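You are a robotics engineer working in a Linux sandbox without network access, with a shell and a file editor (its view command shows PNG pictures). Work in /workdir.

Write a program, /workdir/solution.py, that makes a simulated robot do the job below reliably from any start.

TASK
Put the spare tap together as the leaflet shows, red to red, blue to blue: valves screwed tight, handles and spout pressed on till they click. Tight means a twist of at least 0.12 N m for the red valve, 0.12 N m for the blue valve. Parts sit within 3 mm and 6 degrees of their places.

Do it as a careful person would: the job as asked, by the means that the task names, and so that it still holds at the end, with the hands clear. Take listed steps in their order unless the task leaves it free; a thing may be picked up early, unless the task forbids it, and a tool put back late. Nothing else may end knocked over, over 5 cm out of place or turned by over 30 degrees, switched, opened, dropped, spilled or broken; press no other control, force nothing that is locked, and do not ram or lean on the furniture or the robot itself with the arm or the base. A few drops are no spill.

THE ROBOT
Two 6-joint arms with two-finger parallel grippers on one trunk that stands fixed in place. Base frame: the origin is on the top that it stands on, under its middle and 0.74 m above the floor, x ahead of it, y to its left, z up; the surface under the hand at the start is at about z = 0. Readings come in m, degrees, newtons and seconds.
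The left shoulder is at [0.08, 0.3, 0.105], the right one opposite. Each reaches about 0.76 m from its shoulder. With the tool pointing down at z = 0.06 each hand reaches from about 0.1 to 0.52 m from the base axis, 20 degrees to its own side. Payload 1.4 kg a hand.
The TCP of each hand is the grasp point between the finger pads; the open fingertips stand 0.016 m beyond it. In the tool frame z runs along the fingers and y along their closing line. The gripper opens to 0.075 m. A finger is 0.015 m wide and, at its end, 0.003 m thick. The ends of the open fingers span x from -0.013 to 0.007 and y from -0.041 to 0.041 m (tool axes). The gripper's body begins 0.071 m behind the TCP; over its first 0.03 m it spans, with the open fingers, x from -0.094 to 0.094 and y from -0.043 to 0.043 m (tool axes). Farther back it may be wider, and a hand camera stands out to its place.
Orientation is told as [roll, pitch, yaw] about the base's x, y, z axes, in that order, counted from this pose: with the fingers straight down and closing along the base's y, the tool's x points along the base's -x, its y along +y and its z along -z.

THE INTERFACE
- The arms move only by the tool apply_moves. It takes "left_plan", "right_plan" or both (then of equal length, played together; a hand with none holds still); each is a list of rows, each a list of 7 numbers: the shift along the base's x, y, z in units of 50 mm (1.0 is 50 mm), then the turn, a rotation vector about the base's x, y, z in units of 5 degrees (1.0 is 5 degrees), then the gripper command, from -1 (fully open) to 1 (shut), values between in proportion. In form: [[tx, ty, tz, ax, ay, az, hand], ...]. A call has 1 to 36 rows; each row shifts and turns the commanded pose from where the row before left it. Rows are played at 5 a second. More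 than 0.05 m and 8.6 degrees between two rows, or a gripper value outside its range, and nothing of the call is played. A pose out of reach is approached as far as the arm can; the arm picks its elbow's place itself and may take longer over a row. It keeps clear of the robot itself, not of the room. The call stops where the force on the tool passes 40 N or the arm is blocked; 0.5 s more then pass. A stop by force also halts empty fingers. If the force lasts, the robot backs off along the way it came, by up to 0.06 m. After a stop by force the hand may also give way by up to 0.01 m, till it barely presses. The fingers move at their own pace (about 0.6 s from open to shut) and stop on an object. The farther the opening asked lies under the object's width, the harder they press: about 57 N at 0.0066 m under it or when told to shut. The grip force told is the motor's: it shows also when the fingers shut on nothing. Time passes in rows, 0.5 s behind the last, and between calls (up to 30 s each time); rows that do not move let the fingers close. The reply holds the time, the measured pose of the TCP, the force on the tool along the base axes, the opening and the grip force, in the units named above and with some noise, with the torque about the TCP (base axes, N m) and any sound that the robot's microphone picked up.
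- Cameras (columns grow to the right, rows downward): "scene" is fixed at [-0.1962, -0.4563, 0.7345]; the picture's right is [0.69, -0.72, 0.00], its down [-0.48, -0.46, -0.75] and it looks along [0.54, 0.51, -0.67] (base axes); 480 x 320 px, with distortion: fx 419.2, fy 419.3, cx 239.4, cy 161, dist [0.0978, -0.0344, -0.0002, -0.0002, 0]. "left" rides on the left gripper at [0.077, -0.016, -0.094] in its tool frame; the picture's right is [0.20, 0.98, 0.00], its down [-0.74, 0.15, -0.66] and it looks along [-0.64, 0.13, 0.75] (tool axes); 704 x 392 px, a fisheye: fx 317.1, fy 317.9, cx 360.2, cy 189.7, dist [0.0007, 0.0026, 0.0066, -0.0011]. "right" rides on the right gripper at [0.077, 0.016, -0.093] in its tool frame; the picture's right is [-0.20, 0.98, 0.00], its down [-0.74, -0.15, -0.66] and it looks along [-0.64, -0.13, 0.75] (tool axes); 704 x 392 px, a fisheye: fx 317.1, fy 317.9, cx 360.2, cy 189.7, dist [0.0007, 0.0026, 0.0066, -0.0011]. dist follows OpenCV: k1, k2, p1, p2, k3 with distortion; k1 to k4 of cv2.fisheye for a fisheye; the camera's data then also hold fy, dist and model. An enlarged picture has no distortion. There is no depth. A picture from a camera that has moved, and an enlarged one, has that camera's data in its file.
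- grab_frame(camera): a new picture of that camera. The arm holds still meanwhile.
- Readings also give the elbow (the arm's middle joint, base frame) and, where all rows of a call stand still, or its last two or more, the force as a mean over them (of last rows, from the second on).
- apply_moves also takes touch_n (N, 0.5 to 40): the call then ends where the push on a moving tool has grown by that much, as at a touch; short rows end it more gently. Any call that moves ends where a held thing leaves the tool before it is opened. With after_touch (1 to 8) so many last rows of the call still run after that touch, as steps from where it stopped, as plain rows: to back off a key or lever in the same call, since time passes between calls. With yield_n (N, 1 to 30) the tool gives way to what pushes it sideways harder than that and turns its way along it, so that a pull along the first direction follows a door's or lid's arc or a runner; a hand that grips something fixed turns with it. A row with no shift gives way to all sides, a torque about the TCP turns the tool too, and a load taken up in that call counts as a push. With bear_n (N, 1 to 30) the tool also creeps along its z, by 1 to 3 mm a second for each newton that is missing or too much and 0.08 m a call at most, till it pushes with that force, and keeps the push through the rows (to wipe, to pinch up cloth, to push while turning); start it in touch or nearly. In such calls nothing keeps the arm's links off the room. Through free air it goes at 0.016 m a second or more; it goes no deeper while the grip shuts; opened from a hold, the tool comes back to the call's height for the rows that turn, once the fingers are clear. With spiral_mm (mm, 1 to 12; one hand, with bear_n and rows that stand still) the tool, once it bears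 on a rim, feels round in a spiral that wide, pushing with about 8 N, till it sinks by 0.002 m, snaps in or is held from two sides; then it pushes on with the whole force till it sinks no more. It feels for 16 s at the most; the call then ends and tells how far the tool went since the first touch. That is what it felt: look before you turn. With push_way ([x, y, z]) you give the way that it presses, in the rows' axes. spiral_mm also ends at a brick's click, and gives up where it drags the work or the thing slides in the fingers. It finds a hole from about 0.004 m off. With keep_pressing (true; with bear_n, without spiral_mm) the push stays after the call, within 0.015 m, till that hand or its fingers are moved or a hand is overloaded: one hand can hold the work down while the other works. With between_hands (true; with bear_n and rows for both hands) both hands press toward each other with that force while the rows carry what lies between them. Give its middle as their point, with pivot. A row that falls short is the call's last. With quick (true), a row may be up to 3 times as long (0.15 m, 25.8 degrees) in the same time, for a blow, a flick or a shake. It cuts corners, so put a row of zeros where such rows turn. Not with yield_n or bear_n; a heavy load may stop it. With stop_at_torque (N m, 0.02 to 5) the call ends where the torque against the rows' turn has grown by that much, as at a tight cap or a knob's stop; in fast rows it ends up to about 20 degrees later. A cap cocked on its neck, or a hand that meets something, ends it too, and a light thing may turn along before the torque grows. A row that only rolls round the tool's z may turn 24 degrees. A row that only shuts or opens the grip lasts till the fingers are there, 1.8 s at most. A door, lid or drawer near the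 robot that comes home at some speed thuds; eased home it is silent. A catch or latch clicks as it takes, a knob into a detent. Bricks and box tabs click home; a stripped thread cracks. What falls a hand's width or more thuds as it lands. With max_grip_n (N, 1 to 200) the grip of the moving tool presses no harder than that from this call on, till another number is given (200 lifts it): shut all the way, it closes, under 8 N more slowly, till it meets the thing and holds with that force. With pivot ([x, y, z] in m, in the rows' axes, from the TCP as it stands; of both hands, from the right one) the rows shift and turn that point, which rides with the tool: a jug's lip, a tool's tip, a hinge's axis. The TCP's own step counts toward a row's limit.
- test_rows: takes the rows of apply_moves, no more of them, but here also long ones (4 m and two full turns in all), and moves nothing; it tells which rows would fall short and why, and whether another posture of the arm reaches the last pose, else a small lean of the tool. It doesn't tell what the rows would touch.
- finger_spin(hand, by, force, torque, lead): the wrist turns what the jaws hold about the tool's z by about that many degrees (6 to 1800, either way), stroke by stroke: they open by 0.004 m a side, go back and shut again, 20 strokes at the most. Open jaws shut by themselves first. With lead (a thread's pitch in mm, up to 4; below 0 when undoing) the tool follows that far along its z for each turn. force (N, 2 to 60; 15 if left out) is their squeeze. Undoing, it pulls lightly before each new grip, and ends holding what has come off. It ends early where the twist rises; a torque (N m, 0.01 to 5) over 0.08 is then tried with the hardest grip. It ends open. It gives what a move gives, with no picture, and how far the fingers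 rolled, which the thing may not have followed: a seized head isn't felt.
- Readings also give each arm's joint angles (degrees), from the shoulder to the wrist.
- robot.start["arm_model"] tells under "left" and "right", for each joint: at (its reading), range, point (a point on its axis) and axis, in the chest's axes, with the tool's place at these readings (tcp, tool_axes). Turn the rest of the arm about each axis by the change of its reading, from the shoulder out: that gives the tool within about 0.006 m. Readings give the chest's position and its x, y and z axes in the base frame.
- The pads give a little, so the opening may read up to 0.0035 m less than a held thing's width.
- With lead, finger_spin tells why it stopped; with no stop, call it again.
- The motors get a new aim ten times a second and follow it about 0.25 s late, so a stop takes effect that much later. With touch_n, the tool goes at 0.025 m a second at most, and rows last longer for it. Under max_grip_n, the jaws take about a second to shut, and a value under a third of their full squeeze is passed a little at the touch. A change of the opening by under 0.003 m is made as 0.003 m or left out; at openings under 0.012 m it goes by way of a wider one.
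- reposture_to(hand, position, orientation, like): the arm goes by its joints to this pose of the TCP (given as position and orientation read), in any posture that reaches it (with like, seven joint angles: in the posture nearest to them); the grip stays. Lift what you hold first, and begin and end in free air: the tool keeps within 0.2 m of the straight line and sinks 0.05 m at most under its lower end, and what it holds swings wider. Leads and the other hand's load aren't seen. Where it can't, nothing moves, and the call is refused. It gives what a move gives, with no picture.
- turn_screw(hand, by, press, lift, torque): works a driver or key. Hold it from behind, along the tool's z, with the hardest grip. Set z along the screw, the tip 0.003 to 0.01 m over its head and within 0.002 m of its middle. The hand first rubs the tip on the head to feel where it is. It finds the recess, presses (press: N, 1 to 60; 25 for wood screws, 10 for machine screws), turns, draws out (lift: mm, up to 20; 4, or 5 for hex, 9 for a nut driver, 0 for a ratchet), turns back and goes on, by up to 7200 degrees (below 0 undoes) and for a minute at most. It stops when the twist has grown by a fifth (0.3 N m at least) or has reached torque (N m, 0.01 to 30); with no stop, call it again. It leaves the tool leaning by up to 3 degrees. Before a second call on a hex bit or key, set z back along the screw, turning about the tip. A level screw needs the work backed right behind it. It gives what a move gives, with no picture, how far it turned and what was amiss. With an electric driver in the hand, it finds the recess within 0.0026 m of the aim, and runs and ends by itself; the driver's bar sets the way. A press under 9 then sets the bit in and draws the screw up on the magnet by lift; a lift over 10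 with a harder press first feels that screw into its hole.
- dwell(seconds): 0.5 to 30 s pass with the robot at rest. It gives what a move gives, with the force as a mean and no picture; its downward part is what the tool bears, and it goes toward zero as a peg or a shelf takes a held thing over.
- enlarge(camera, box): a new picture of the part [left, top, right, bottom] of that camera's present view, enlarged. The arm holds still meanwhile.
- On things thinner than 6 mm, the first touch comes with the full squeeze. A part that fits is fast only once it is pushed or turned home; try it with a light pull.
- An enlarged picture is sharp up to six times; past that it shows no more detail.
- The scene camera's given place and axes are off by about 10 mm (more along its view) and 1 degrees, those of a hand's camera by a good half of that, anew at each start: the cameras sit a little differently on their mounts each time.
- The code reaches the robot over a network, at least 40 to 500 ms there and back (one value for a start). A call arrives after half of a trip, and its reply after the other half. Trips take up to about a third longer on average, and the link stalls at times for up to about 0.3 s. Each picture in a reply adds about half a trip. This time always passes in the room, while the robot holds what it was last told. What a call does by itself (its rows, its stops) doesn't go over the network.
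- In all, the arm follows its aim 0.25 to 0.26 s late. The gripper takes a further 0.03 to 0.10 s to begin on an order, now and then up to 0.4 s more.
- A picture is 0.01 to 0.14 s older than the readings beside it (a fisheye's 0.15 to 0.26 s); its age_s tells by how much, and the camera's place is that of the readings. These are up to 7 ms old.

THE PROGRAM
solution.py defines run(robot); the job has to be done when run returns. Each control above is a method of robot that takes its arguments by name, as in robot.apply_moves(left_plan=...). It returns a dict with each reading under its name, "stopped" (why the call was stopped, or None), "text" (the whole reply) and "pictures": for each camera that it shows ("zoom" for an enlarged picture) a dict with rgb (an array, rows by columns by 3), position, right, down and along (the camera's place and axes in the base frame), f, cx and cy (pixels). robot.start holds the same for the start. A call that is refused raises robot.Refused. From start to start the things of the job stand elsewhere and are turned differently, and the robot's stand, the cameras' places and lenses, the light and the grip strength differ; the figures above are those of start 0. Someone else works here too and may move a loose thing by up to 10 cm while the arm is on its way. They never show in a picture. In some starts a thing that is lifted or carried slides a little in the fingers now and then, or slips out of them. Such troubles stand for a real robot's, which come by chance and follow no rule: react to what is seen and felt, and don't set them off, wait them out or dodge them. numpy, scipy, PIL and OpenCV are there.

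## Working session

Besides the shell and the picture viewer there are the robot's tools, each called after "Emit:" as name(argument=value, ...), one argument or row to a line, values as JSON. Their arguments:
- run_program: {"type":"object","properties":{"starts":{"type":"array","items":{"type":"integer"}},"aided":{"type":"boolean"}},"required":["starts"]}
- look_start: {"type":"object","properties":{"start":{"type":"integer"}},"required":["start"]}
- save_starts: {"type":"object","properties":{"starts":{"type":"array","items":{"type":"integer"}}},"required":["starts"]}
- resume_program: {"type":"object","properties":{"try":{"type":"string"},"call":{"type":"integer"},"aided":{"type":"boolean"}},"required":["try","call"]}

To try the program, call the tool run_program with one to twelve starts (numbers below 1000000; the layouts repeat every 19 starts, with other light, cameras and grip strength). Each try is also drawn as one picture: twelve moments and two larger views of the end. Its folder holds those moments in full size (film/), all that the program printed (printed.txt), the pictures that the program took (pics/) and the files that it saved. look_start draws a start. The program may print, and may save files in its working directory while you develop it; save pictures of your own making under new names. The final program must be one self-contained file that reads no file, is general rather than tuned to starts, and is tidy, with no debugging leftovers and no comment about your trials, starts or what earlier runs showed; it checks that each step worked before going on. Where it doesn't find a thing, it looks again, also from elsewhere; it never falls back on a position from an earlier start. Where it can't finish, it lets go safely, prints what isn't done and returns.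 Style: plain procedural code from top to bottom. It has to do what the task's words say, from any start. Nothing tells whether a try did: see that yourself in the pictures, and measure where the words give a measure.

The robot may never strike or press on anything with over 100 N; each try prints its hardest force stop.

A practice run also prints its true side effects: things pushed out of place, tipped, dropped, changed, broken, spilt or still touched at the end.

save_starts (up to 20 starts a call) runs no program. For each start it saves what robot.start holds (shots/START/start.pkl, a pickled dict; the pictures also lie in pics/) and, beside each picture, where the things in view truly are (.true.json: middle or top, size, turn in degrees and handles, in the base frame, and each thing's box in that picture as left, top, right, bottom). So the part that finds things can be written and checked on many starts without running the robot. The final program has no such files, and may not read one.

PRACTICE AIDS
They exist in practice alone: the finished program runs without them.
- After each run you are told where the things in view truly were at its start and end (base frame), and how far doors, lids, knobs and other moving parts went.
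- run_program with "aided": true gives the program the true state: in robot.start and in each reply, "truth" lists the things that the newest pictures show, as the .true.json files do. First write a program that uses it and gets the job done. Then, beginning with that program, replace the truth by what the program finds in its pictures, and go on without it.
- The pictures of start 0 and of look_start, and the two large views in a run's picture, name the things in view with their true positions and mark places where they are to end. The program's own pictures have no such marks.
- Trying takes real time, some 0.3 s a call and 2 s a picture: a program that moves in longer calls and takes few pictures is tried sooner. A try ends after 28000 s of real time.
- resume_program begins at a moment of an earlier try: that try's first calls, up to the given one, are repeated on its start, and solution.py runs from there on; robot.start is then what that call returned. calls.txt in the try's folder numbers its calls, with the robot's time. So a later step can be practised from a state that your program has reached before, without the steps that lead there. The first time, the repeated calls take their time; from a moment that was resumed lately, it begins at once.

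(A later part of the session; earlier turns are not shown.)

```bash
cd /workdir; wc -l src/*.py; cat dev/final.sh; cat dev/build.sh
```

```text
   151 src/a_geom.py
   113 src/b_models.py
    28 src/b_parts.py
   203 src/c_vision.py
   217 src/d_arm.py
   134 src/e_calib.py
   246 src/f_find.py
   407 src/g_plan.py
   212 src/h_act.py
   737 src/i_steps.py
    22 src/j_run.py
  2470 total
#!/bin/bash
# the final solution.py: src without the development lines
cd /workdir; cat src/*.py | grep -v -E '^\s*(show|mark|dbg)\(' | cat -s > /tmp/fin.py
python3 - <<'P'
import re
s=open('/tmp/fin.py').read()
s=re.sub(r'\n+(?=def |class |# -{20})','\n\n\n',s)
s=re.sub(r'(?m)^(# -{20}.*)\n+',r'\1\n\n',s)
s=re.sub(r'(?m)^(def .*\n(?:(?:    .*)?\n)*?    .*\n)\n(?=[A-Z#])',r'\1\n\n',s)
open('/workdir/solution.py','w').write(s)
P
python3 -c "import solution"; python3 -m pyflakes solution.py 2>/dev/null; wc solution.py
#!/bin/bash
# build.sh exp.py [state.pkl]
cd /workdir; cat src/*.py $1 dev/hooks.py > solution.py
if [ -n "$2" ]; then python3 -c "
import base64,zlib,sys
print('BLOB=',repr(base64.b64encode(zlib.compress(open('$2','rb').read())).decode()))" >> solution.py; fi
python3 -c "import solution"
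```

```bash
cd /workdir; cat src/a_geom.py src/b_models.py src/b_parts.py | cut -c1-220
```

```text
from itertools import product

import cv2
import numpy as np
from scipy.optimize import least_squares
from scipy.spatial.transform import Rotation

MM = 1e-3
DEG = np.pi / 180
UP = np.array([0.0, 0.0, 1.0])
HANDS = ("left", "right")
SIDE = {"left": 1.0, "right": -1.0}
inv = np.linalg.inv
norm = np.linalg.norm


class Trouble(Exception):
    """A step did not work out."""


class Lost(Trouble):
    """A part was searched for everywhere in vain."""


# ---------------------------------------------------------------- frames

def unit(v):
    v = np.asarray(v, float)
    return v / (norm(v, axis=-1, keepdims=True) + 1e-12)


def rot(v):
    return Rotation.from_rotvec(np.asarray(v, float)).as_matrix()


def rvec(R):
    return Rotation.from_matrix(R).as_rotvec()


def about(axis, angle):
    """Rotations about x, y or z (0, 1, 2) for any array of angles."""
    angle = np.asarray(angle, float)
    i, j = (axis + 1) % 3, (axis + 2) % 3
    R = np.zeros(angle.shape + (3, 3))
    R[..., axis, axis] = 1
    R[..., i, i] = R[..., j, j] = np.cos(angle)
    R[..., j, i] = np.sin(angle)
    R[..., i, j] = -np.sin(angle)
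    return R


def frame(p=(0, 0, 0), R=np.eye(3)):
    p, R = np.asarray(p, float), np.asarray(R, float)
    T = np.zeros(np.broadcast_shapes(p.shape[:-1], R.shape[:-2]) + (4, 4))
    T[..., :3, :3], T[..., :3, 3], T[..., 3, 3] = R, p, 1
    return T


def flat(x, y, yaw=0.0, z=0.0):
    return frame(np.stack(np.broadcast_arrays(x, y, z), -1), about(2, yaw))


def apply(T, X):
    X = np.asarray(X, float)
    if T.ndim == 2:
        return X @ T[:3, :3].T + T[:3, 3]
    return X @ np.swapaxes(T[..., :3, :3], -1, -2) + T[..., None, :3, 3]


def twist(x):
    return frame(x[:3], rot(x[3:]))


def untwist(T):
    return np.concatenate([T[..., :3, 3], rvec(T[..., :3, :3])], -1)


def shifted(T, d):
    return frame(T[..., :3, 3] + d, T[..., :3, :3])


def raised(T, height):
    return shifted(T, UP * height)


def backed(T, distance):
    return T @ frame([0, 0, -distance])


def apart(A, B):
    return norm(A[:3, 3] - B[:3, 3])


def yaw_of(T):
    return np.arctan2(T[..., 1, 0], T[..., 0, 0])


def wrap(angle, period=2 * np.pi):
    return (angle + period / 2) % period - period / 2


def swing(a, b):
    """The smallest rotation that takes direction a to direction b."""
    axis = np.cross(unit(a), unit(b))
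    return rot(unit(axis) * np.arctan2(norm(axis), unit(a) @ unit(b)))


def angle_between(a, b):
    return np.arccos(np.clip((unit(a) * unit(b)).sum(-1), -1, 1))


# ---------------------------------------------------------------- cameras

def camera_of(picture):
    u, _, vt = np.linalg.svd(np.array([picture["right"], picture["down"], picture["along"]], float).T)
    return {"T": frame(picture["position"], u @ vt), "rgb": np.asarray(picture["rgb"]),
            "f": np.array([picture["f"], picture.get("fy", picture["f"])]),
            "c": np.array([picture["cx"], picture["cy"]]),
            "fisheye": picture.get("model") == "fisheye",
            "dist": np.array(picture.get("dist", [0] * 4), float)}


def stretch(cam, t):
    k, s = cam["dist"], t * t
    if cam["fisheye"]:
        return 1 + s * (k[0] + s * (k[1] + s * (k[2] + s * k[3])))
    s = np.minimum(s, 1.5)
    return 1 + s * (k[0] + s * k[1])


def project(cam, X):
    Y = (X - cam["T"][:3, 3]) @ cam["T"][:3, :3]
    r = np.hypot(Y[..., 0], Y[..., 1]) + 1e-12
    t = np.arctan2(r, Y[..., 2]) if cam["fisheye"] else r / np.maximum(Y[..., 2], 1e-4)
    return Y[..., :2] * (t * stretch(cam, t) / r)[..., None] * cam["f"] + cam["c"]


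def rays(cam, uv):
    m = (np.asarray(uv, float) - cam["c"]) / cam["f"]
    d = t = norm(m, axis=-1) + 1e-12
    for _ in range(6):
        t = d / stretch(cam, t)
    t = t if cam["fisheye"] else np.arctan(t)
    return np.concatenate([m * (np.sin(t) / d)[..., None], np.cos(t)[..., None]], -1) @ cam["T"][:3, :3].T


def on_level(cam, uv, z):
    eye, r = cam["T"][:3, 3], rays(cam, uv)
    return eye + r * ((z - eye[2]) / np.minimum(r[..., 2], -1e-3))[..., None]


# ---------------------------------------------------------------- shapes (drawn in mm)

def lathe(at, profile, rings=None, R=np.eye(3)):
    """A turned solid from (radius, height) pairs; rings are the circles that show as edges."""
    return {"kind": "lathe", "T": frame(np.array(at) * MM, R), "profile": np.array(profile, float) * MM,
            "rings": np.array(profile if rings is None else rings, float).reshape(-1, 2) * MM}


def box(at, half, R=np.eye(3)):
    return {"kind": "box", "T": frame(np.array(at) * MM, R), "half": np.array(half, float) * MM}


def hexagon(apothem, bottom, top):
    return {"kind": "hexagon", "T": frame([0, 0, (bottom + top) / 2 * MM]), "apothem": apothem * MM, "half": (top - bottom) / 2 * MM}


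def wire(points):
    return {"kind": "wire", "T": np.eye(4), "points": np.array(points, float) * MM}


def bow(at, radius, tube):
    """The upper half of a ring that stands in the x-z plane."""
    return {"kind": "bow", "T": frame(np.array(at) * MM), "radius": radius * MM, "tube": tube * MM}


def placed(model, T):
    return [{**solid, "T": T @ solid["T"]} for solid in model]


def inside(model, X, skin=0.3 * MM):
    hit = np.zeros(X.shape[:-1], bool)
    for solid in model:
        Y = (X - solid["T"][:3, 3]) @ solid["T"][:3, :3]
        x, y, z = np.moveaxis(Y, -1, 0)
        if solid["kind"] == "box":
            hit |= (np.abs(Y) < solid["half"] - skin).all(-1)
        elif solid["kind"] == "lathe":
            r, h = solid["profile"].T
            hit |= (z > h[0] + skin) & (z < h[-1] - skin) & (np.hypot(x, y) < np.interp(z, h, r) - skin)
        elif solid["kind"] == "hexagon":
            hit |= (np.abs(z) < solid["half"] - skin) & (np.maximum(np.abs(y), 0.866 * np.abs(x) + np.abs(y) / 2) < solid["apothem"] - skin)
        elif solid["kind"] == "bow":
            hit |= (z > 0) & (np.hypot(np.hypot(x, z) - solid["radius"], y) < solid["tube"] - skin)
    return hit


def outline(model, eye, step):
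    """Points and directions of all creases and silhouettes as seen from eye, hidden ones too."""
    points, ways = [], []

    def add(T, X, D):
        points.append(apply(T, X))
        ways.append(np.broadcast_to(D, X.shape) @ T[:3, :3].T)

    def line(T, a, b):
        n = max(1, round(norm(b - a) / step))
        add(T, a + (b - a) * (np.arange(n)[:, None] + 0.5) / n, unit(b - a))

    for solid in model:
        T = solid["T"]
        e = (eye - T[:3, 3]) @ T[:3, :3]
        if solid["kind"] == "box":
            for k in range(3):
                for corner in ((1, 1, 1), (1, 1, -1), (1, -1, 1), (1, -1, -1)):
                    a = np.roll(corner, k) * solid["half"]
                    line(T, a, a * np.roll((-1, 1, 1), k))
        elif solid["kind"] == "hexagon":
            corners = about(2, np.arange(7) * 60 * DEG) @ [solid["apothem"] / 0.866, 0, solid["half"]]
            for a, b in zip(corners[:-1], corners[1:]):
                line(T, a, b)
                line(T, a, a * [1, 1, -1])
        elif solid["kind"] == "wire":
            for a, b in zip(solid["points"][:-1], solid["points"][1:]):
                line(T, a, b)
        elif solid["kind"] == "bow":
            a = np.linspace(0, np.pi, max(8, int(np.pi * solid["radius"] / step)))
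            middle = np.c_[np.cos(a), 0 * a, np.sin(a)] * solid["radius"]
            along = np.c_[-np.sin(a), 0 * a, np.cos(a)]
            across = np.cross(along, e - middle)
            toward = np.cross(unit(across), along)
            lean = np.minimum(solid["tube"] / norm(across, axis=1, keepdims=True), 1)
            for s in (-1, 1):
                add(T, middle + solid["tube"] * (s * unit(across) * np.sqrt(1 - lean ** 2) + toward * lean), along)
        else:
            for r, z in solid["rings"]:
                a = np.linspace(0, 2 * np.pi, max(8, int(2 * np.pi * r / step)), endpoint=False)
                add(T, np.c_[r * np.cos(a), r * np.sin(a), 0 * a + z], np.c_[-np.sin(a), np.cos(a), 0 * a])
            for (r0, z0), (r1, z1) in zip(solid["profile"][:-1], solid["profile"][1:]):
                c = (r0 + (r1 - r0) / max(z1 - z0, 1e-6) * (e[2] - z0)) / (np.hypot(e[0], e[1]) + 1e-9)
                if z1 - z0 > 2 * MM and abs(c) < 1:
                    for a in np.arctan2(e[1], e[0]) + np.array([-1, 1]) * np.arccos(c):
                        line(T, about(2, a) @ [r0, 0, z0], about(2, a) @ [r1, 0, z1])
    return np.vstack(points), np.vstack(ways)


SIGHT_STEPS = np.r_[0.8, 1.5, np.arange(2.5, 20, 1.5), np.arange(20, 60, 3), np.arange(60, 170, 7)] * MM


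def in_sight(model, X, eye, steps=SIGHT_STEPS):
    return ~inside(model, X[:, None] + unit(eye - X)[:, None] * steps[:, None]).any(1)


def finger_edges(hand, gap):
    """The edges of the two fingers that stand out in the hand's own camera."""
    edges = []
    for s in (-1, 1):
        points = [(7.8, 20.8, -48.7), (7.4, 6.25, -12.8), (6, 2.1, 16), (6, 0, 16)]
        if gap > 0.01 and gap / 2 + s * SIDE[hand] * 0.016 > 0.012:
            points += [(-5.8, 0, 17), (-24.8, 0.3, -5), (-46.6, 1.8, -30)]
        edges.append(wire([(x, s * (y + gap / MM / 2), z) for x, y, z in points]))
    return edges


TAP_BOARD = np.array([45, 135, 22.5]) * MM
TAP = ([box((0, 0, 11.75), (45, 135, 10.75)),
        lathe((0, 0, 0), [(16, 31), (16, 81)], [(16, 81), (7.55, 81)]),
        lathe((0, 0, 46.1), [(9.8, -78), (9.8, 78)], [], about(0, 90 * DEG))]
       + [lathe((x, y, 22.5), [(4.4, 0), (4.4, 1.8)], [(4.4, 1.8)]) for x in (-32, 32) for y in (-122.2, 122.2)]
       + [lathe((0, y, 0), [(27, 22.5), (27, 25.7), (23.9, 30.3), (20, 30.31), (20, 75)],
                [(27, 25.7), (23.9, 30.3), (20, 75), (10.1, 75), (20.2, 60.7), (20.2, 69.5)]) for y in (-78, 78)])
VALVE = [lathe((0, 0, 0), [(7.7, 0), (9.25, 1.5), (9.25, 5.1)], [(7.7, 0), (9.25, 1.5)]),
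         lathe((0, 0, 0), [(9.5, 5.1), (9.5, 16.1)], [(9.5, 5.1)]),
         lathe((0, 0, 0), [(13.45, 16.1), (13.45, 19.2)]),
         hexagon(11, 19.2, 34.6),
         lathe((0, 0, 0), [(9, 34.6), (9, 37.3)], [(9, 35.4), (9, 37.1)]),
         lathe((0, 0, 0), [(3.8, 37.3), (3.8, 61.2), (3, 62)], [(3.8, 61.2)])]
SHROUD = [lathe((0, 0, 0), [(19.85, 0), (19.55, 11.5), (18.55, 19), (16.5, 25.3), (5.55, 27.4)], [(19.85, 0), (15.35, 0), (16.5, 25.3), (5.55, 27.4)])]
HANDLE = ([lathe((0, 0, 0), [(12, 0), (12, 23.7), (10.95, 24.8)], [(12, 0), (5.4, 0), (12, 15.35), (12, 23.7), (10.95, 24.8)]),
           lathe((0, 0, 0), [(9.5, 24.8), (9.5, 25.9), (8.5, 26.8)], [(9.5, 24.8), (8.5, 26.8)])]
          + [lathe((0, 0, 17.4), [(4.7, 10), (4.4, 18), (5.9, 22), (5.9, 25.3), (3, 28.5)], [], about(2, turn * DEG) @ about(1, 90 * DEG))
             for turn in (0, 90, 180, 270)])
SPOUT = [lathe((0, 0, 0), [(7, -23), (7, 0)], [(7, -23)]),
         lathe((0, 0, 0), [(14.1, 0), (14.1, 6), (11.5, 8.5)], [(14.1, 0), (14.1, 6)]),
         lathe((0, 0, 0), [(8.85, 8.5), (8.85, 82.8)], []),
         bow((50, 0, 82.8), 50, 8.85),
         lathe((100, 0, 0), [(10.35, 67), (10.35, 83.8)])]
HOLDER = [box((0, 0, 13.5), (100, 40, 13.5))] + [lathe((x, 0, 26.9), [(9, 0), (9, 0.1)], [(9, 0.1)]) for x in (5, 70)]
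FILTER_BLOCK = [box((0, 0, 12.5), (75, 35, 12.5))]
LEAFLET = [wire([(0, -209, 4), (0, 209, 4), (150, 209, 263), (150, -209, 263), (0, -209, 4)])]
```

```bash
cd /workdir; cat src/c_vision.py src/f_find.py
```

```text
# ---------------------------------------------------------------- fitting shapes to pictures

def prepare(cam, cast=None):
    """Adds log brightness and colour, the colours counted from the table's grey unless their cast is given."""
    L = np.log(cv2.GaussianBlur(cam["rgb"].astype(np.float32), (0, 0), 0.7) + 12)
    red, yellow = L[..., 0] - L[..., 1], L[..., 1] - L[..., 2]
    v, u = np.mgrid[:L.shape[0], :L.shape[1]]
    cam["blind"] = np.hypot(u - cam["c"][0], v - cam["c"][1]) > (1.09 * cam["f"][0] if cam["fisheye"] else 1e4)
    cam["hidden"] = cam["blind"]
    if cast is None:
        X = on_level(cam, np.dstack([u, v])[::6, ::6], 0)
        table = (np.abs(X[..., 0] - 0.22) < 0.26) & (np.abs(X[..., 1]) < 0.65) & (v[::6, ::6] < 0.6 * len(v))
        grey = (np.abs(red) < 0.3) & (np.abs(yellow) < 0.25) & ~cam["blind"]
        pick = grey[::6, ::6] & (table | (table.sum() < 300))
        cast = [np.median(channel[::6, ::6][pick]) if pick.any() else 0 for channel in (red, yellow)]
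    cam.update(cast=cast, red=red - cast[0], yellow=yellow - cast[1], light=L.mean(2))
    cam["features"] = np.dstack([cam["light"], 1.4 * cam["red"], 1.6 * cam["yellow"]])
    return cam


def sample(image, uv):
    uv = np.asarray(uv, np.float32)
    pts = uv.reshape(-1, 2)
    pts = np.pad(pts, ((0, -len(pts) % 512 + 512), (0, 0))).reshape(-1, 512, 2)
    out = cv2.remap(np.asarray(image, np.float32), pts, None, cv2.INTER_LINEAR, borderMode=cv2.BORDER_REPLICATE)
    return out.reshape(-1, *image.shape[2:])[:uv.size // 2].reshape(uv.shape[:-1] + image.shape[2:])


def shows(cam, uv):
    h, w = cam["hidden"].shape
    u, v = np.clip(uv[..., 0], 0, w - 1).round().astype(int), np.clip(uv[..., 1], 0, h - 1).round().astype(int)
    return (u > 2) & (u < w - 3) & (v > 2) & (v < h - 3) & ~cam["hidden"][v, u]


def hull_mask(cam, X, grow=0):
    """The pixels that the convex hull of some points covers."""
    mask = np.zeros(cam["hidden"].shape, np.uint8)
    X = X[unit(X - cam["T"][:3, 3]) @ cam["T"][:3, 2] > 0.1]
    if len(X) > 2:
        hull = cv2.convexHull(np.clip(project(cam, X), -9000, 9000).round().astype(np.int32))
        cv2.fillConvexPoly(mask, hull, 1)
        if grow:
            cv2.polylines(mask, [hull], True, 1, 2 * int(grow) + 1)
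    return mask > 0


def model_mask(cam, model, T, grow=2):
    mask = np.zeros(cam["hidden"].shape, bool)
    eye = apply(inv(T), cam["T"][:3, 3])
    for solid in model:
        X = apply(T, outline([solid], eye, 0.004)[0]) if solid["kind"] != "lathe" or len(solid["rings"]) else None
        if solid["kind"] == "lathe":
            X = apply(T, outline([{**solid, "rings": solid["profile"]}], eye, 0.003)[0])
        if solid["kind"] == "bow":
            X = X.reshape(2, -1, 3)
            for k in range(0, X.shape[1] - 1, 4):
                mask |= hull_mask(cam, X[:, k:k + 6].reshape(-1, 3), grow)
        else:
            mask |= hull_mask(cam, X, grow)
    return mask


def hand_mask(cam, tool, gap):
    tip = [(6.5, 0, 16.5), (6.5, 2.5, 16.5), (-6, 0, 17.3), (-6, 2.5, 17), (7.6, 6.5, -13), (7.6, 0, -13), (-32, 0.5, -13)]
    root = [(7.6, 6.5, -13), (7.6, 0, -13), (-32, 0.5, -13), (8, 21.5, -49), (7, 25.5, -56), (7, 25.5, -69),
            (7, 1, -69), (-75, 2, -60), (-75, 25, -69)]
    mask = np.zeros(cam["hidden"].shape, bool)
    for s in (-1, 1):
        for points in (tip, root):
            mask |= hull_mask(cam, apply(tool, (np.array(points) * MM + [0, gap / 2, 0]) * [1, s, 1]), 3)
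    for y in np.arange(-66, 66, 12):
        corners = [(x, y + d, z) for x in (8, -30) for d in (0, 12) for z in (-59, -85)]
        mask |= hull_mask(cam, apply(tool, np.array(corners) * MM), 3)
    return mask


def edges_in(cam, model, T, pixels=4):
    eye = apply(inv(T), cam["T"][:3, 3])
    X, D = outline(model, eye, pixels * norm(eye) / cam["f"][0])
    ok = shows(cam, project(cam, apply(T, X)))
    ok[ok] = in_sight(model, X[ok], eye)
    ok[ok] = in_sight(cam.get("screen", ()), apply(T, X[ok]), cam["T"][:3, 3], SIGHT_STEPS[2:])
    return X[ok], D[ok]


def with_normals(cam, T, X, D):
    uv = project(cam, apply(T, X))
    t = unit(project(cam, apply(T, X + D * 1e-4)) - uv)
    return uv, np.stack([-t[..., 1], t[..., 0]], -1)


def nearest_edges(cam, uv, n, sigma):
    """For each point, the offset along its normal to the likeliest edge, and a weight from 0 to 1."""
    reach = np.ceil(2.5 * sigma) + 2
    s = np.arange(-reach, reach + 0.01, 0.5)
    line = uv[:, None] + n[:, None] * s[:, None]
    profile = sum(sample(cam["features"], line + k * n[:, None, ::-1] * [1, -1]) for k in (-1.2, 0, 1.2)) / 3
    G = norm(profile[:, 2:] - profile[:, :-2], axis=-1) * shows(cam, line[:, 1:-1])
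    a, b, c = G[:, :-2], G[:, 1:-1], G[:, 2:]
    w = (b >= a) * (b > c) * (a > 0) * (c > 0) * b ** 2 / (b ** 2 + 0.06 ** 2) * np.exp(-0.5 * (s[2:-2] / sigma) ** 2)
    best = np.arange(len(w)), w.argmax(1)
    fine = 0.25 * (a - c) / np.minimum(a - 2 * b + c, -1e-9)
    return s[2:-2][best[1]] + np.clip(fine[best], -0.5, 0.5), w[best]


def fit(cams, model, T, spread, sigmas=(5, 3.5, 2.5, 1.5, 1.1), prior=None):
    """Moves a shape till its edges lie on those in the pictures.

    spread is how far it may shift along and turn about its own axes from the prior pose.
    Gives the pose, the share of its edges that were found, and the information matrix of the pose."""
    prior, stiff = T if prior is None else prior, 1 / np.array(spread, float) ** 2
    for sigma in sigmas:
        seen = [(cam, *edges_in(cam, model, T)) for cam in cams]
        for _ in range(3):
            H, g, weights = np.zeros((6, 6)), np.zeros(6), [np.zeros(3)]
            for cam, X, D in seen:
                if len(X) < 3:
                    continue
                uv, n = with_normals(cam, T, X, D)
                d, w = nearest_edges(cam, uv, n, sigma)
                J = ((project(cam, apply(T @ NUDGES, X)) - uv) * n).sum(-1) / 1e-5
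                H += J * w @ J.T / sigma ** 2
                g += J * w @ d / sigma ** 2
                weights.append(w)
            T = T @ twist(np.linalg.solve(H + np.diag(stiff), g - stiff * untwist(inv(prior) @ T)))
    return T, np.concatenate(weights).mean(), H


NUDGES = np.array([twist(x) for x in np.eye(6) * 1e-5])


def edge_field(cam, blur):
    """Edge directions as doubled angles, their lengths near 1 on a clear edge."""
    if ("field", blur) not in cam:
        F = cv2.GaussianBlur(cam["features"], (0, 0), blur)
        gx, gy = cv2.Sobel(F, -1, 1, 0) / 8, cv2.Sobel(F, -1, 0, 1) / 8
        xx, xy, yy = (gx * gx).sum(2), (gx * gy).sum(2), (gy * gy).sum(2)
        cam["field", blur] = np.dstack([xx - yy, 2 * xy]) / (xx + yy + (0.05 / (0.5 + blur)) ** 2)[..., None]
    return cam["field", blur]


def edge_scores(cam, uv, n, blur):
    field = sample(edge_field(cam, blur), uv)
    return (field[..., 0] * (n[..., 0] ** 2 - n[..., 1] ** 2) + field[..., 1] * 2 * n[..., 0] * n[..., 1]) * shows(cam, uv)


def slide(cam, model, T, reach):
    """How well a shape's edges agree at best, and its pose then, turned about the camera by up to reach pixels."""
    X, D = edges_in(cam, model, T, 4)
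    if len(X) < 8:
        return 0.0, T
    uv, n = with_normals(cam, T, X, D)
    steps = np.arange(-reach, reach + 1, 2.0)
    shifts = np.stack(np.meshgrid(steps, steps), -1).reshape(-1, 2)
    score = edge_scores(cam, uv + shifts[:, None], n, 1.5).mean(1) - 0.05 * (shifts ** 2).sum(1) / reach ** 2
    R = swing(*rays(cam, uv.mean(0) + np.array([[0, 0], shifts[score.argmax()]])))
    return score.max() * len(X) / (len(X) + 6), frame(cam["T"][:3, 3] - R @ cam["T"][:3, 3], R) @ T


# ---------------------------------------------------------------- finding things

GRID = np.array([-0.06, -0.86]), np.array([0.70, 0.90])


def from_above(cam, image, z, cell):
    """An image spread over the level z, zero where the camera doesn't see it, and the cells' places."""
    x, y = np.meshgrid(*(np.arange(a, b, cell) for a, b in zip(*GRID)), indexing="ij")
    X = np.dstack([x, y, 0 * x + z])
    uv = project(cam, X)
    return sample(image, uv) * (shows(cam, uv) & (unit(X - cam["T"][:3, 3])[..., 2] < -0.4)), X


def is_wood(cam):
    return (cam["yellow"] > 0.2) & (cam["yellow"] < 0.65) & (cam["red"] > 0.1) & (cam["red"] < 0.6)


def boards(cam, half, z, count):
    """The likeliest poses of a wooden board of that size whose top is at z."""
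    cell = 0.005
    wood, X = from_above(cam, is_wood(cam) * 2.0 - 1, z, cell)
    offsets = np.stack(np.meshgrid(*[np.arange(-33, 34) * cell] * 2, indexing="ij"), -1)
    yaws, scores = np.arange(-90, 90, 5) * DEG, []
    for yaw in yaws:
        out = (np.abs(offsets @ about(2, yaw)[:2, :2]) - half).max(-1)
        kernel = ((out < 0) - 0.6 * ((out > 0.004) & (out < 0.02))) / (out < 0).sum()
        scores.append(cv2.filter2D(wood + 0.4 * np.abs(wood), -1, kernel, borderType=cv2.BORDER_CONSTANT))
    scores, found = np.array(scores), []
    for _ in range(count):
        k, i, j = np.unravel_index(scores.argmax(), scores.shape)
        if scores[k, i, j] > 0.3:
            found.append(flat(*X[i, j, :2], yaws[k]))
        scores[:, norm(X - X[i, j], axis=-1) < 0.05] = 0
    return found


ANY_POSE = [0.03] * 3 + [6 * DEG] * 3


def fit_anyhow(cam, model, T, reach=24):
    T, _, _ = fit([cam], model, slide(cam, model, T, reach)[1], [0.02] * 3 + [4 * DEG] * 3, (7, 5, 3.5))
    return fit([cam], model, T, ANY_POSE, (3.5, 2.5, 1.5, 1.1))


# ---------------------------------------------------------------- finding the loose things

def tint(cam, colour):
    """How much each pixel looks like brass, red or blue, from 0 to 1."""
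    if colour not in cam:
        red, yellow = cam["red"], cam["yellow"]
        value = {"brass": (yellow - 0.5) / 0.25, "red": (red - 0.3 - 0.5 * np.maximum(yellow, 0)) / 0.25,
                 "blue": (-yellow - 0.4 * red - 0.12) / 0.25}[colour]
        cam[colour] = np.clip(value, 0, 1) * ~cam["blind"]
    return cam[colour]


def blobs(cam, mask, z, smallest, largest):
    """Middles at height z of the patches in a mask whose area (square mm) is within the limits."""
    _, _, stats, middles = cv2.connectedComponentsWithStats((mask & ~cam["hidden"]).astype(np.uint8))
    X = on_level(cam, middles[1:], z)
    area = stats[1:, cv2.CC_STAT_AREA] * (norm(X - cam["T"][:3, 3], axis=1) / cam["f"][0] / MM) ** 2
    return [p for p in X[(area > smallest) & (area < largest)] if on_free_table(cam, p)]


def on_free_table(cam, p):
    u, v = np.clip(project(cam, p).round().astype(int), 0, np.array(cam["hidden"].shape[::-1]) - 1)
    return (GRID[0] < p[:2]).all() and (p[:2] < GRID[1]).all() and unit(p - cam["T"][:3, 3])[2] < -0.35 \
        and not cam["taken"][v, u]


def mark_taken(job, cam):
    """Notes the pixels in which no loose part is to be expected: the leaflet and the robot's feet."""
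    cam["taken"] = np.zeros(cam["hidden"].shape, bool)
    if "leaflet" in job["things"]:
        cam["taken"] |= model_mask(cam, LEAFLET, job["things"]["leaflet"], 0)
    cam["taken"] |= model_mask(cam, [lathe((0, 0, 0), [(55, 0), (55, 70)]), lathe((0, 0, 0), [(25, 0), (25, 400)])], np.eye(4))
    for hand in HANDS:
        cam["taken"] |= model_mask(cam, [box((0, 0, 0), (42, 105, 3)), box((0, 0, 60), (42, 45, 60))], frame(arm_base(hand)))


def on_its_side(x, y, yaw, lean=6 * DEG):
    """A valve that lies with its middle at x, y and its stem toward yaw."""
    return flat(x, y, yaw, 0.012) @ frame(R=about(1, 90 * DEG + lean)) @ frame([0, 0, -0.031])


def on_table(T, z=0.0):
    return flat(*T[:2, 3], yaw_of(T), z)


def valves_in(cam):
    body = [(0, y, z) for y in (-6, 0, 6) for z in (9, 16, 23, 30)] + [(0, 0, z) for z in range(41, 61, 3)]
    beside = [(0, y, z) for y in (-9, 9) for z in (46, 52, 58)] + [(0, y, z) for y in (-17, 17) for z in (8, 28)]
    points = np.array(body + beside + [(0, 0, -6), (0, 0, 68)]) * MM
    weights = np.r_[np.ones(len(body)), -np.ones(len(beside) + 2)] / len(body)
    marks = np.array([(x, y, z) for x in (-6, 0) for y in (-6, 0, 6) for z in (1, 3, 36)]) * MM
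    shifts, yaws = np.arange(-14, 15, 2) * MM, np.arange(0, 360, 10) * DEG
    brass = cv2.morphologyEx((tint(cam, "brass") > 0.5).astype(np.uint8), cv2.MORPH_CLOSE, np.ones((3, 3))) > 0
    found = []
    for p in blobs(cam, brass, 0.012, 150, 1500):
        T = on_its_side(*np.meshgrid(p[0] + shifts, p[1] + shifts, yaws)).reshape(-1, 4, 4)
        score = sample(tint(cam, "brass"), project(cam, apply(T, points))) @ weights
        at_marks = project(cam, apply(T, marks))
        marked = {colour: sample(tint(cam, colour), at_marks).mean(1) for colour in COLOURS}
        k = (score + 0.5 * np.maximum(*marked.values())).argmax()
        colour = max(COLOURS, key=lambda c: marked[c][k])
        if score[k] > 0.45:
            found.append({"T": T[k], "colour": colour, "score": score[k] * min(1.0, 0.2 + 4 * marked[colour][k])})
    return found


def handles_in(cam):
    found = []
    for colour in COLOURS:
        for p in blobs(cam, tint(cam, colour) > 0.5, 0.026, 90, 480):
            around = project(cam, p + 0.016 * about(2, np.arange(0, 360, 15) * DEG)[..., 0])
            if sample(tint(cam, "brass") + tint(cam, colour), around).mean() < 0.06:
                score, T = max((slide(cam, HANDLE, flat(*p[:2], yaw), 2) for yaw in np.arange(0, 90, 9) * DEG),
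                               key=lambda pair: pair[0])
                found.append({"T": on_table(T), "colour": colour, "score": 0.4 + score})
    return found


def shrouds_in(cam):
    """Looks for the dark hole in a shroud's top, with bare grey table round about."""
    circle = about(2, np.arange(0, 360, 22.5) * DEG)[..., 0]
    width = int(0.016 * cam["f"][0] / max(cam["T"][2, 3] - 0.027, 0.05)) | 1
    light = cv2.GaussianBlur(cam["light"], (0, 0), width / 14)
    hollow = cv2.morphologyEx(light, cv2.MORPH_BLACKHAT, cv2.getStructuringElement(cv2.MORPH_ELLIPSE, (width, width)))
    v, u = np.nonzero((hollow > 0.25) & (light == cv2.erode(light, np.ones((5, 5)))) & ~cam["hidden"])
    steps = np.arange(-3, 4) * MM
    nearby = np.stack(np.meshgrid(steps, steps, 0), -1).reshape(-1, 1, 3)
    found = []
    for p in on_level(cam, np.c_[u, v], 0.027):
        if not on_free_table(cam, p):
            continue
        hole, top = (sample(cam["light"], project(cam, p + nearby + r * circle)) for r in (0.003, 0.008))
        contrast = np.percentile(top, 30, axis=1) - hole.mean(1)
        p = p + nearby[contrast.argmax(), 0]
        around = project(cam, np.vstack([p + r * circle for r in (0.011, 0.03, 0.04)]))
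        light, red, yellow = (sample(cam[name], around) for name in ("light", "red", "yellow"))
        grey = (np.abs(red) < 0.12) & (np.abs(yellow) < 0.15)
        even = np.abs(light[16:] - np.median(light[16:])) < 0.25
        if contrast.max() > 0.2 and grey[:16].mean() > 0.7 and (grey[16:] & even).mean() > 0.5:
            score, T = slide(cam, SHROUD, flat(*p[:2]), 2)
            found.append({"T": flat(*p[:2]), "colour": None, "score": min(contrast.max(), 0.6) + score})
    return [one for one in found if one is max((other for other in found if apart(one["T"], other["T"]) < 0.02),
                                               key=lambda other: other["score"])]


FINDERS = {"valve": valves_in, "handle": handles_in, "shroud": shrouds_in}
MIDDLES = {"valve": frame([0, 0, 0.031]), "handle": frame([0, 0, 0.014]), "shroud": frame([0, 0, 0.014]),
           "spout": frame([0.04, 0, 0.07])}
COLOURS = ("red", "blue")


def agreed(job, cams, kind):
    """The things of one kind on which the pictures agree, the surest first."""
    seen = [{**one, "at": one["T"] @ MIDDLES[kind]} for cam in cams for one in FINDERS[kind](cam)]
    seen = [one for one in seen if room_to(fixtures(job), one["at"][None, :3, 3], 0.0) > 0]
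    found = []
    while seen:
        best = max(seen, key=lambda one: one["score"])
        same = [one for one in seen if apart(one["at"], best["at"]) < 0.025]
        seen = [one for one in seen if apart(one["at"], best["at"]) >= 0.025]
        views = sum(shows(cam, project(cam, best["at"][:3, 3] + 0.02 * np.r_[np.eye(3), -np.eye(3)])).all()
                    and on_free_table(cam, best["at"][:3, 3]) for cam in cams)
        votes = sum(one["score"] for one in same if one["colour"] == best["colour"])
        middle = np.average([one["at"][:3, 3] for one in same], 0, [one["score"] ** 2 for one in same])
        found.append({**best, "T": shifted(best["T"], middle - best["at"][:3, 3]),
                      "score": votes / (max(views, len(same)) + 1) ** 0.7})
    return sorted(found, key=lambda one: -one["score"])


def find_board(job, cams, model):
    """The pose of a wooden block other than the tap's board, or None."""
    half, tried = model[0]["half"], []
    for cam in cams:
        for T in boards(cam, half[:2], 2 * half[2], 3):
            if room_to(fixtures(job), raised(T, 0.01)[None, :3, 3], 0.0) > 0.02 and on_free_table(cam, T[:3, 3]):
                for turn in (0, np.pi)[:len(model)]:
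                    fitted, quality, _ = fit([cam], model, T @ flat(0, 0, turn), ON_TABLE, (7, 5, 3, 1.5))
                    tried.append((quality * in_view(cam, model, fitted) ** 0.5, on_table(fitted)))
    scores = [sum(q ** 4 for q, B in tried if apart(A, B) < 0.015) * quality for quality, A in tried]
    return tried[np.argmax(scores)][1] if tried and tried[np.argmax(scores)][0] > 0.5 else None


def breed(poses, points, play, fitness):
    """Varies the fittest of many poses less and less, keeping the lowest of their points on the table or, by play, just off it."""
    for spread in (1, 0.5, 0.35, 0.25, 0.17, 0.12, 0.08):
        chance = CHANCE.normal(size=(2, len(poses), 3)) * spread
        poses = frame(poses[:, :3, 3] + 0.035 * chance[0], rot(22 * DEG * chance[1]) @ poses[:, :3, :3])
        low = apply(poses, points)[..., 2].min(1)
        poses[:, 2, 3] += np.clip(low, play[0], play[1] if spread < 1 else play[0]) - low
        poses = np.resize(poses[np.argsort(-fitness(poses))[:int(300 * spread)]], poses.shape)
    return poses[:4]


HOLDER_CORNERS = HOLDER[0]["half"] * list(product((-1, 1), repeat=3))


def toppled_guesses(job, cams):
    """Poses of a holder that stands on an end or a side, or leans, whose outline covers the wood that nothing else accounts for."""
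    half, cells = HOLDER[0]["half"], [(np.arange(n) + 0.5) * 2 / n - 1 for n in (10, 4, 2)]
    axes, skin = zip(*((k, p) for k in range(3) for p in product(*cells[:k], (-1, 1), *cells[k + 1:])))
    skin, normals = half * skin, np.diag((10, 4, 2) / half)[list(axes)]
    known = placed(TAP[:1], job["tap"]) + (placed(FILTER_BLOCK, job["things"]["kit"]) if "kit" in job["things"] else [])
    maps = []
    for cam in cams:
        wood = is_wood(cam) - 1.0 * ((cam["yellow"] < 0.1) | (cam["red"] < 0.04))
        wood = cv2.GaussianBlur(wood * ~(cam["hidden"] | cam["taken"] | model_mask(cam, known, np.eye(4), 12)), (0, 0), 3)
        maps += [(cam, wood)] * int((wood > 0.8).sum() > 600)

    def fitness(poses):
        covered = 0
        for cam, wood in maps:
            sight, uv = (inv(poses) @ cam["T"][:, 3])[:, None, :3] - skin, project(cam, apply(poses, skin))
            covered += (np.abs((sight * normals).sum(-1)) / norm(sight, axis=-1) ** 3 * sample(wood, uv) * shows(cam, uv)).sum(1)
        return covered * (1 - np.abs(poses[:, 2, :3]).min(1))

    for (cam, wood), axis in product(maps, (0, 1)):
        places = on_level(cam, CHANCE.choice(np.argwhere(wood.T > 0.8), 3000), 0.1)
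        poses = frame(places, about(2, CHANCE.random(3000) * np.pi) @ about(axis, 90 * DEG))
        yield breed(poses, HOLDER_CORNERS, (0, 0), fitness)[0] @ inv(HOLDER[0]["T"])


def find_toppled_holder(cams, guesses):
    """The pose of a holder that is near one of these and rests on an edge, or None."""
    tried = []
    for guess, cam in product(guesses, cams):
        if in_view(cam, HOLDER[:1], guess) > 0.3:
            T, quality, _ = fit_anyhow(cam, HOLDER[:1], guess, 16)
            low = apply(T @ HOLDER[0]["T"], HOLDER_CORNERS)[:, 2].min()
            tried.append((quality * in_view(cam, HOLDER[:1], T) ** 0.5 - 5 * abs(low) - np.abs(T[2, :3]).min(), raised(T, -low)))
    quality, T = max(tried, key=lambda pair: pair[0], default=(0, None))
    dbg("toppled", np.round(sorted(q for q, _ in tried)[::-1][:6], 2))
    return T if quality > 0.4 else None


ON_TABLE = [0.02, 0.02, 0.003, 0.7 * DEG, 0.7 * DEG, 8 * DEG]


def find_leaflet(cams):
    """The pose of the leaflet's easel: paper that is lighter and warmer than what lies round it."""
    rim = [(0, y, 0, 1) for y in np.linspace(-0.19, 0.19, 10)]
    rim += [(s, side * 0.209, -side, 0) for side in (-1, 1) for s in np.linspace(0.02, 0.2, 6)]
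    slope = np.array([0.5, 0, 0.866])
    edge, inward = (np.array([s * slope + [0, y, 0] for s, y in pairs])
                    for pairs in ([r[:2] for r in rim], [(r[3], r[2]) for r in rim]))
    T = flat(*np.meshgrid(np.arange(0.36, 0.58, 0.008), np.arange(-0.45, 0.5, 0.008), np.arange(-9, 10, 3) * DEG)).reshape(-1, 4, 4)
    score = 0
    for cam in cams:
        paper = cv2.dilate(cam["light"] + 2 * np.minimum(cam["yellow"], 0.12), np.ones((3, 3)))
        a, b = (project(cam, apply(T, edge + s * inward)) for s in (0.008, -0.012))
        score += (np.clip(sample(paper, a) - sample(paper, b), -0.3, 0.3) * (shows(cam, a) & shows(cam, b))).sum(1)
    return on_table(fit(cams, LEAFLET, T[score.argmax()], ON_TABLE, (7, 5, 3))[0])


SPOUT_HOLE = frame([-0.07, 0, 0.027])


def flipped(holder):
    """The four poses of the holder that fill the same room."""
    return holder @ HOLDER[0]["T"] @ frame(R=[np.eye(3), *(about(axis, np.pi) for axis in range(3))]) @ inv(HOLDER[0]["T"])


def find_spout(cams, holder):
    """The spout that sticks in the hole at one end of its holder; where that has toppled, the outlet hangs down to the table."""
    poses = (flipped(holder)[:, None] @ SPOUT_HOLE @ turns(10)).reshape(-1, 4, 4)
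    outlets = apply(poses, SPOUT_LINE[-1:])[:, 0, 2]
    poses = poses[(outlets > 0) & (outlets < outlets[outlets > 0].min() + 0.035)]
    cams = [{**cam, "screen": placed(HOLDER[:1], holder) * (not stands(holder))} for cam in cams if in_view(cam, HOLDER, holder) > 0.4]
    scores = [sum(slide(cam, SPOUT, T, 6 if stands(holder) else 12)[0] ** 2 for cam in cams) for T in poses]
    T, quality, _ = fit(cams, SPOUT, poses[np.argmax(scores)], [0.005, 0.005, 0.002, 2 * DEG, 2 * DEG, 8 * DEG], (5, 3.5, 2.5))
    return T, quality


def fixtures(job):
    """Obstacles for the tap, the holder and the other job's kit."""
    things, blocks = job["things"], [block(job["tap"], TAP_BOARD)]
    if "holder" in things:
        blocks.append(block(things["holder"] @ HOLDER[0]["T"], HOLDER[0]["half"], 0.0, 0.008 * (not stands(things["holder"]))))
    if "kit" in things:
        blocks += [block(things["kit"] @ flat(*at), half) for at, half in KIT]
    return blocks


KIT = [((0, 0), (0.075, 0.035, 0.027)), ((-0.04, 0), (0.012, 0.012, 0.063)), ((-0.13, 0), (0.016, 0.016, 0.023)),
       ((0.027, -0.032, 60 * DEG), (0.046, 0.013, 0.17)), ((0.05, 0.375), (0.21, 0.3, 0.105)), ((0.25, 0.26), (0.12, 0.3, 0.27))]
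```

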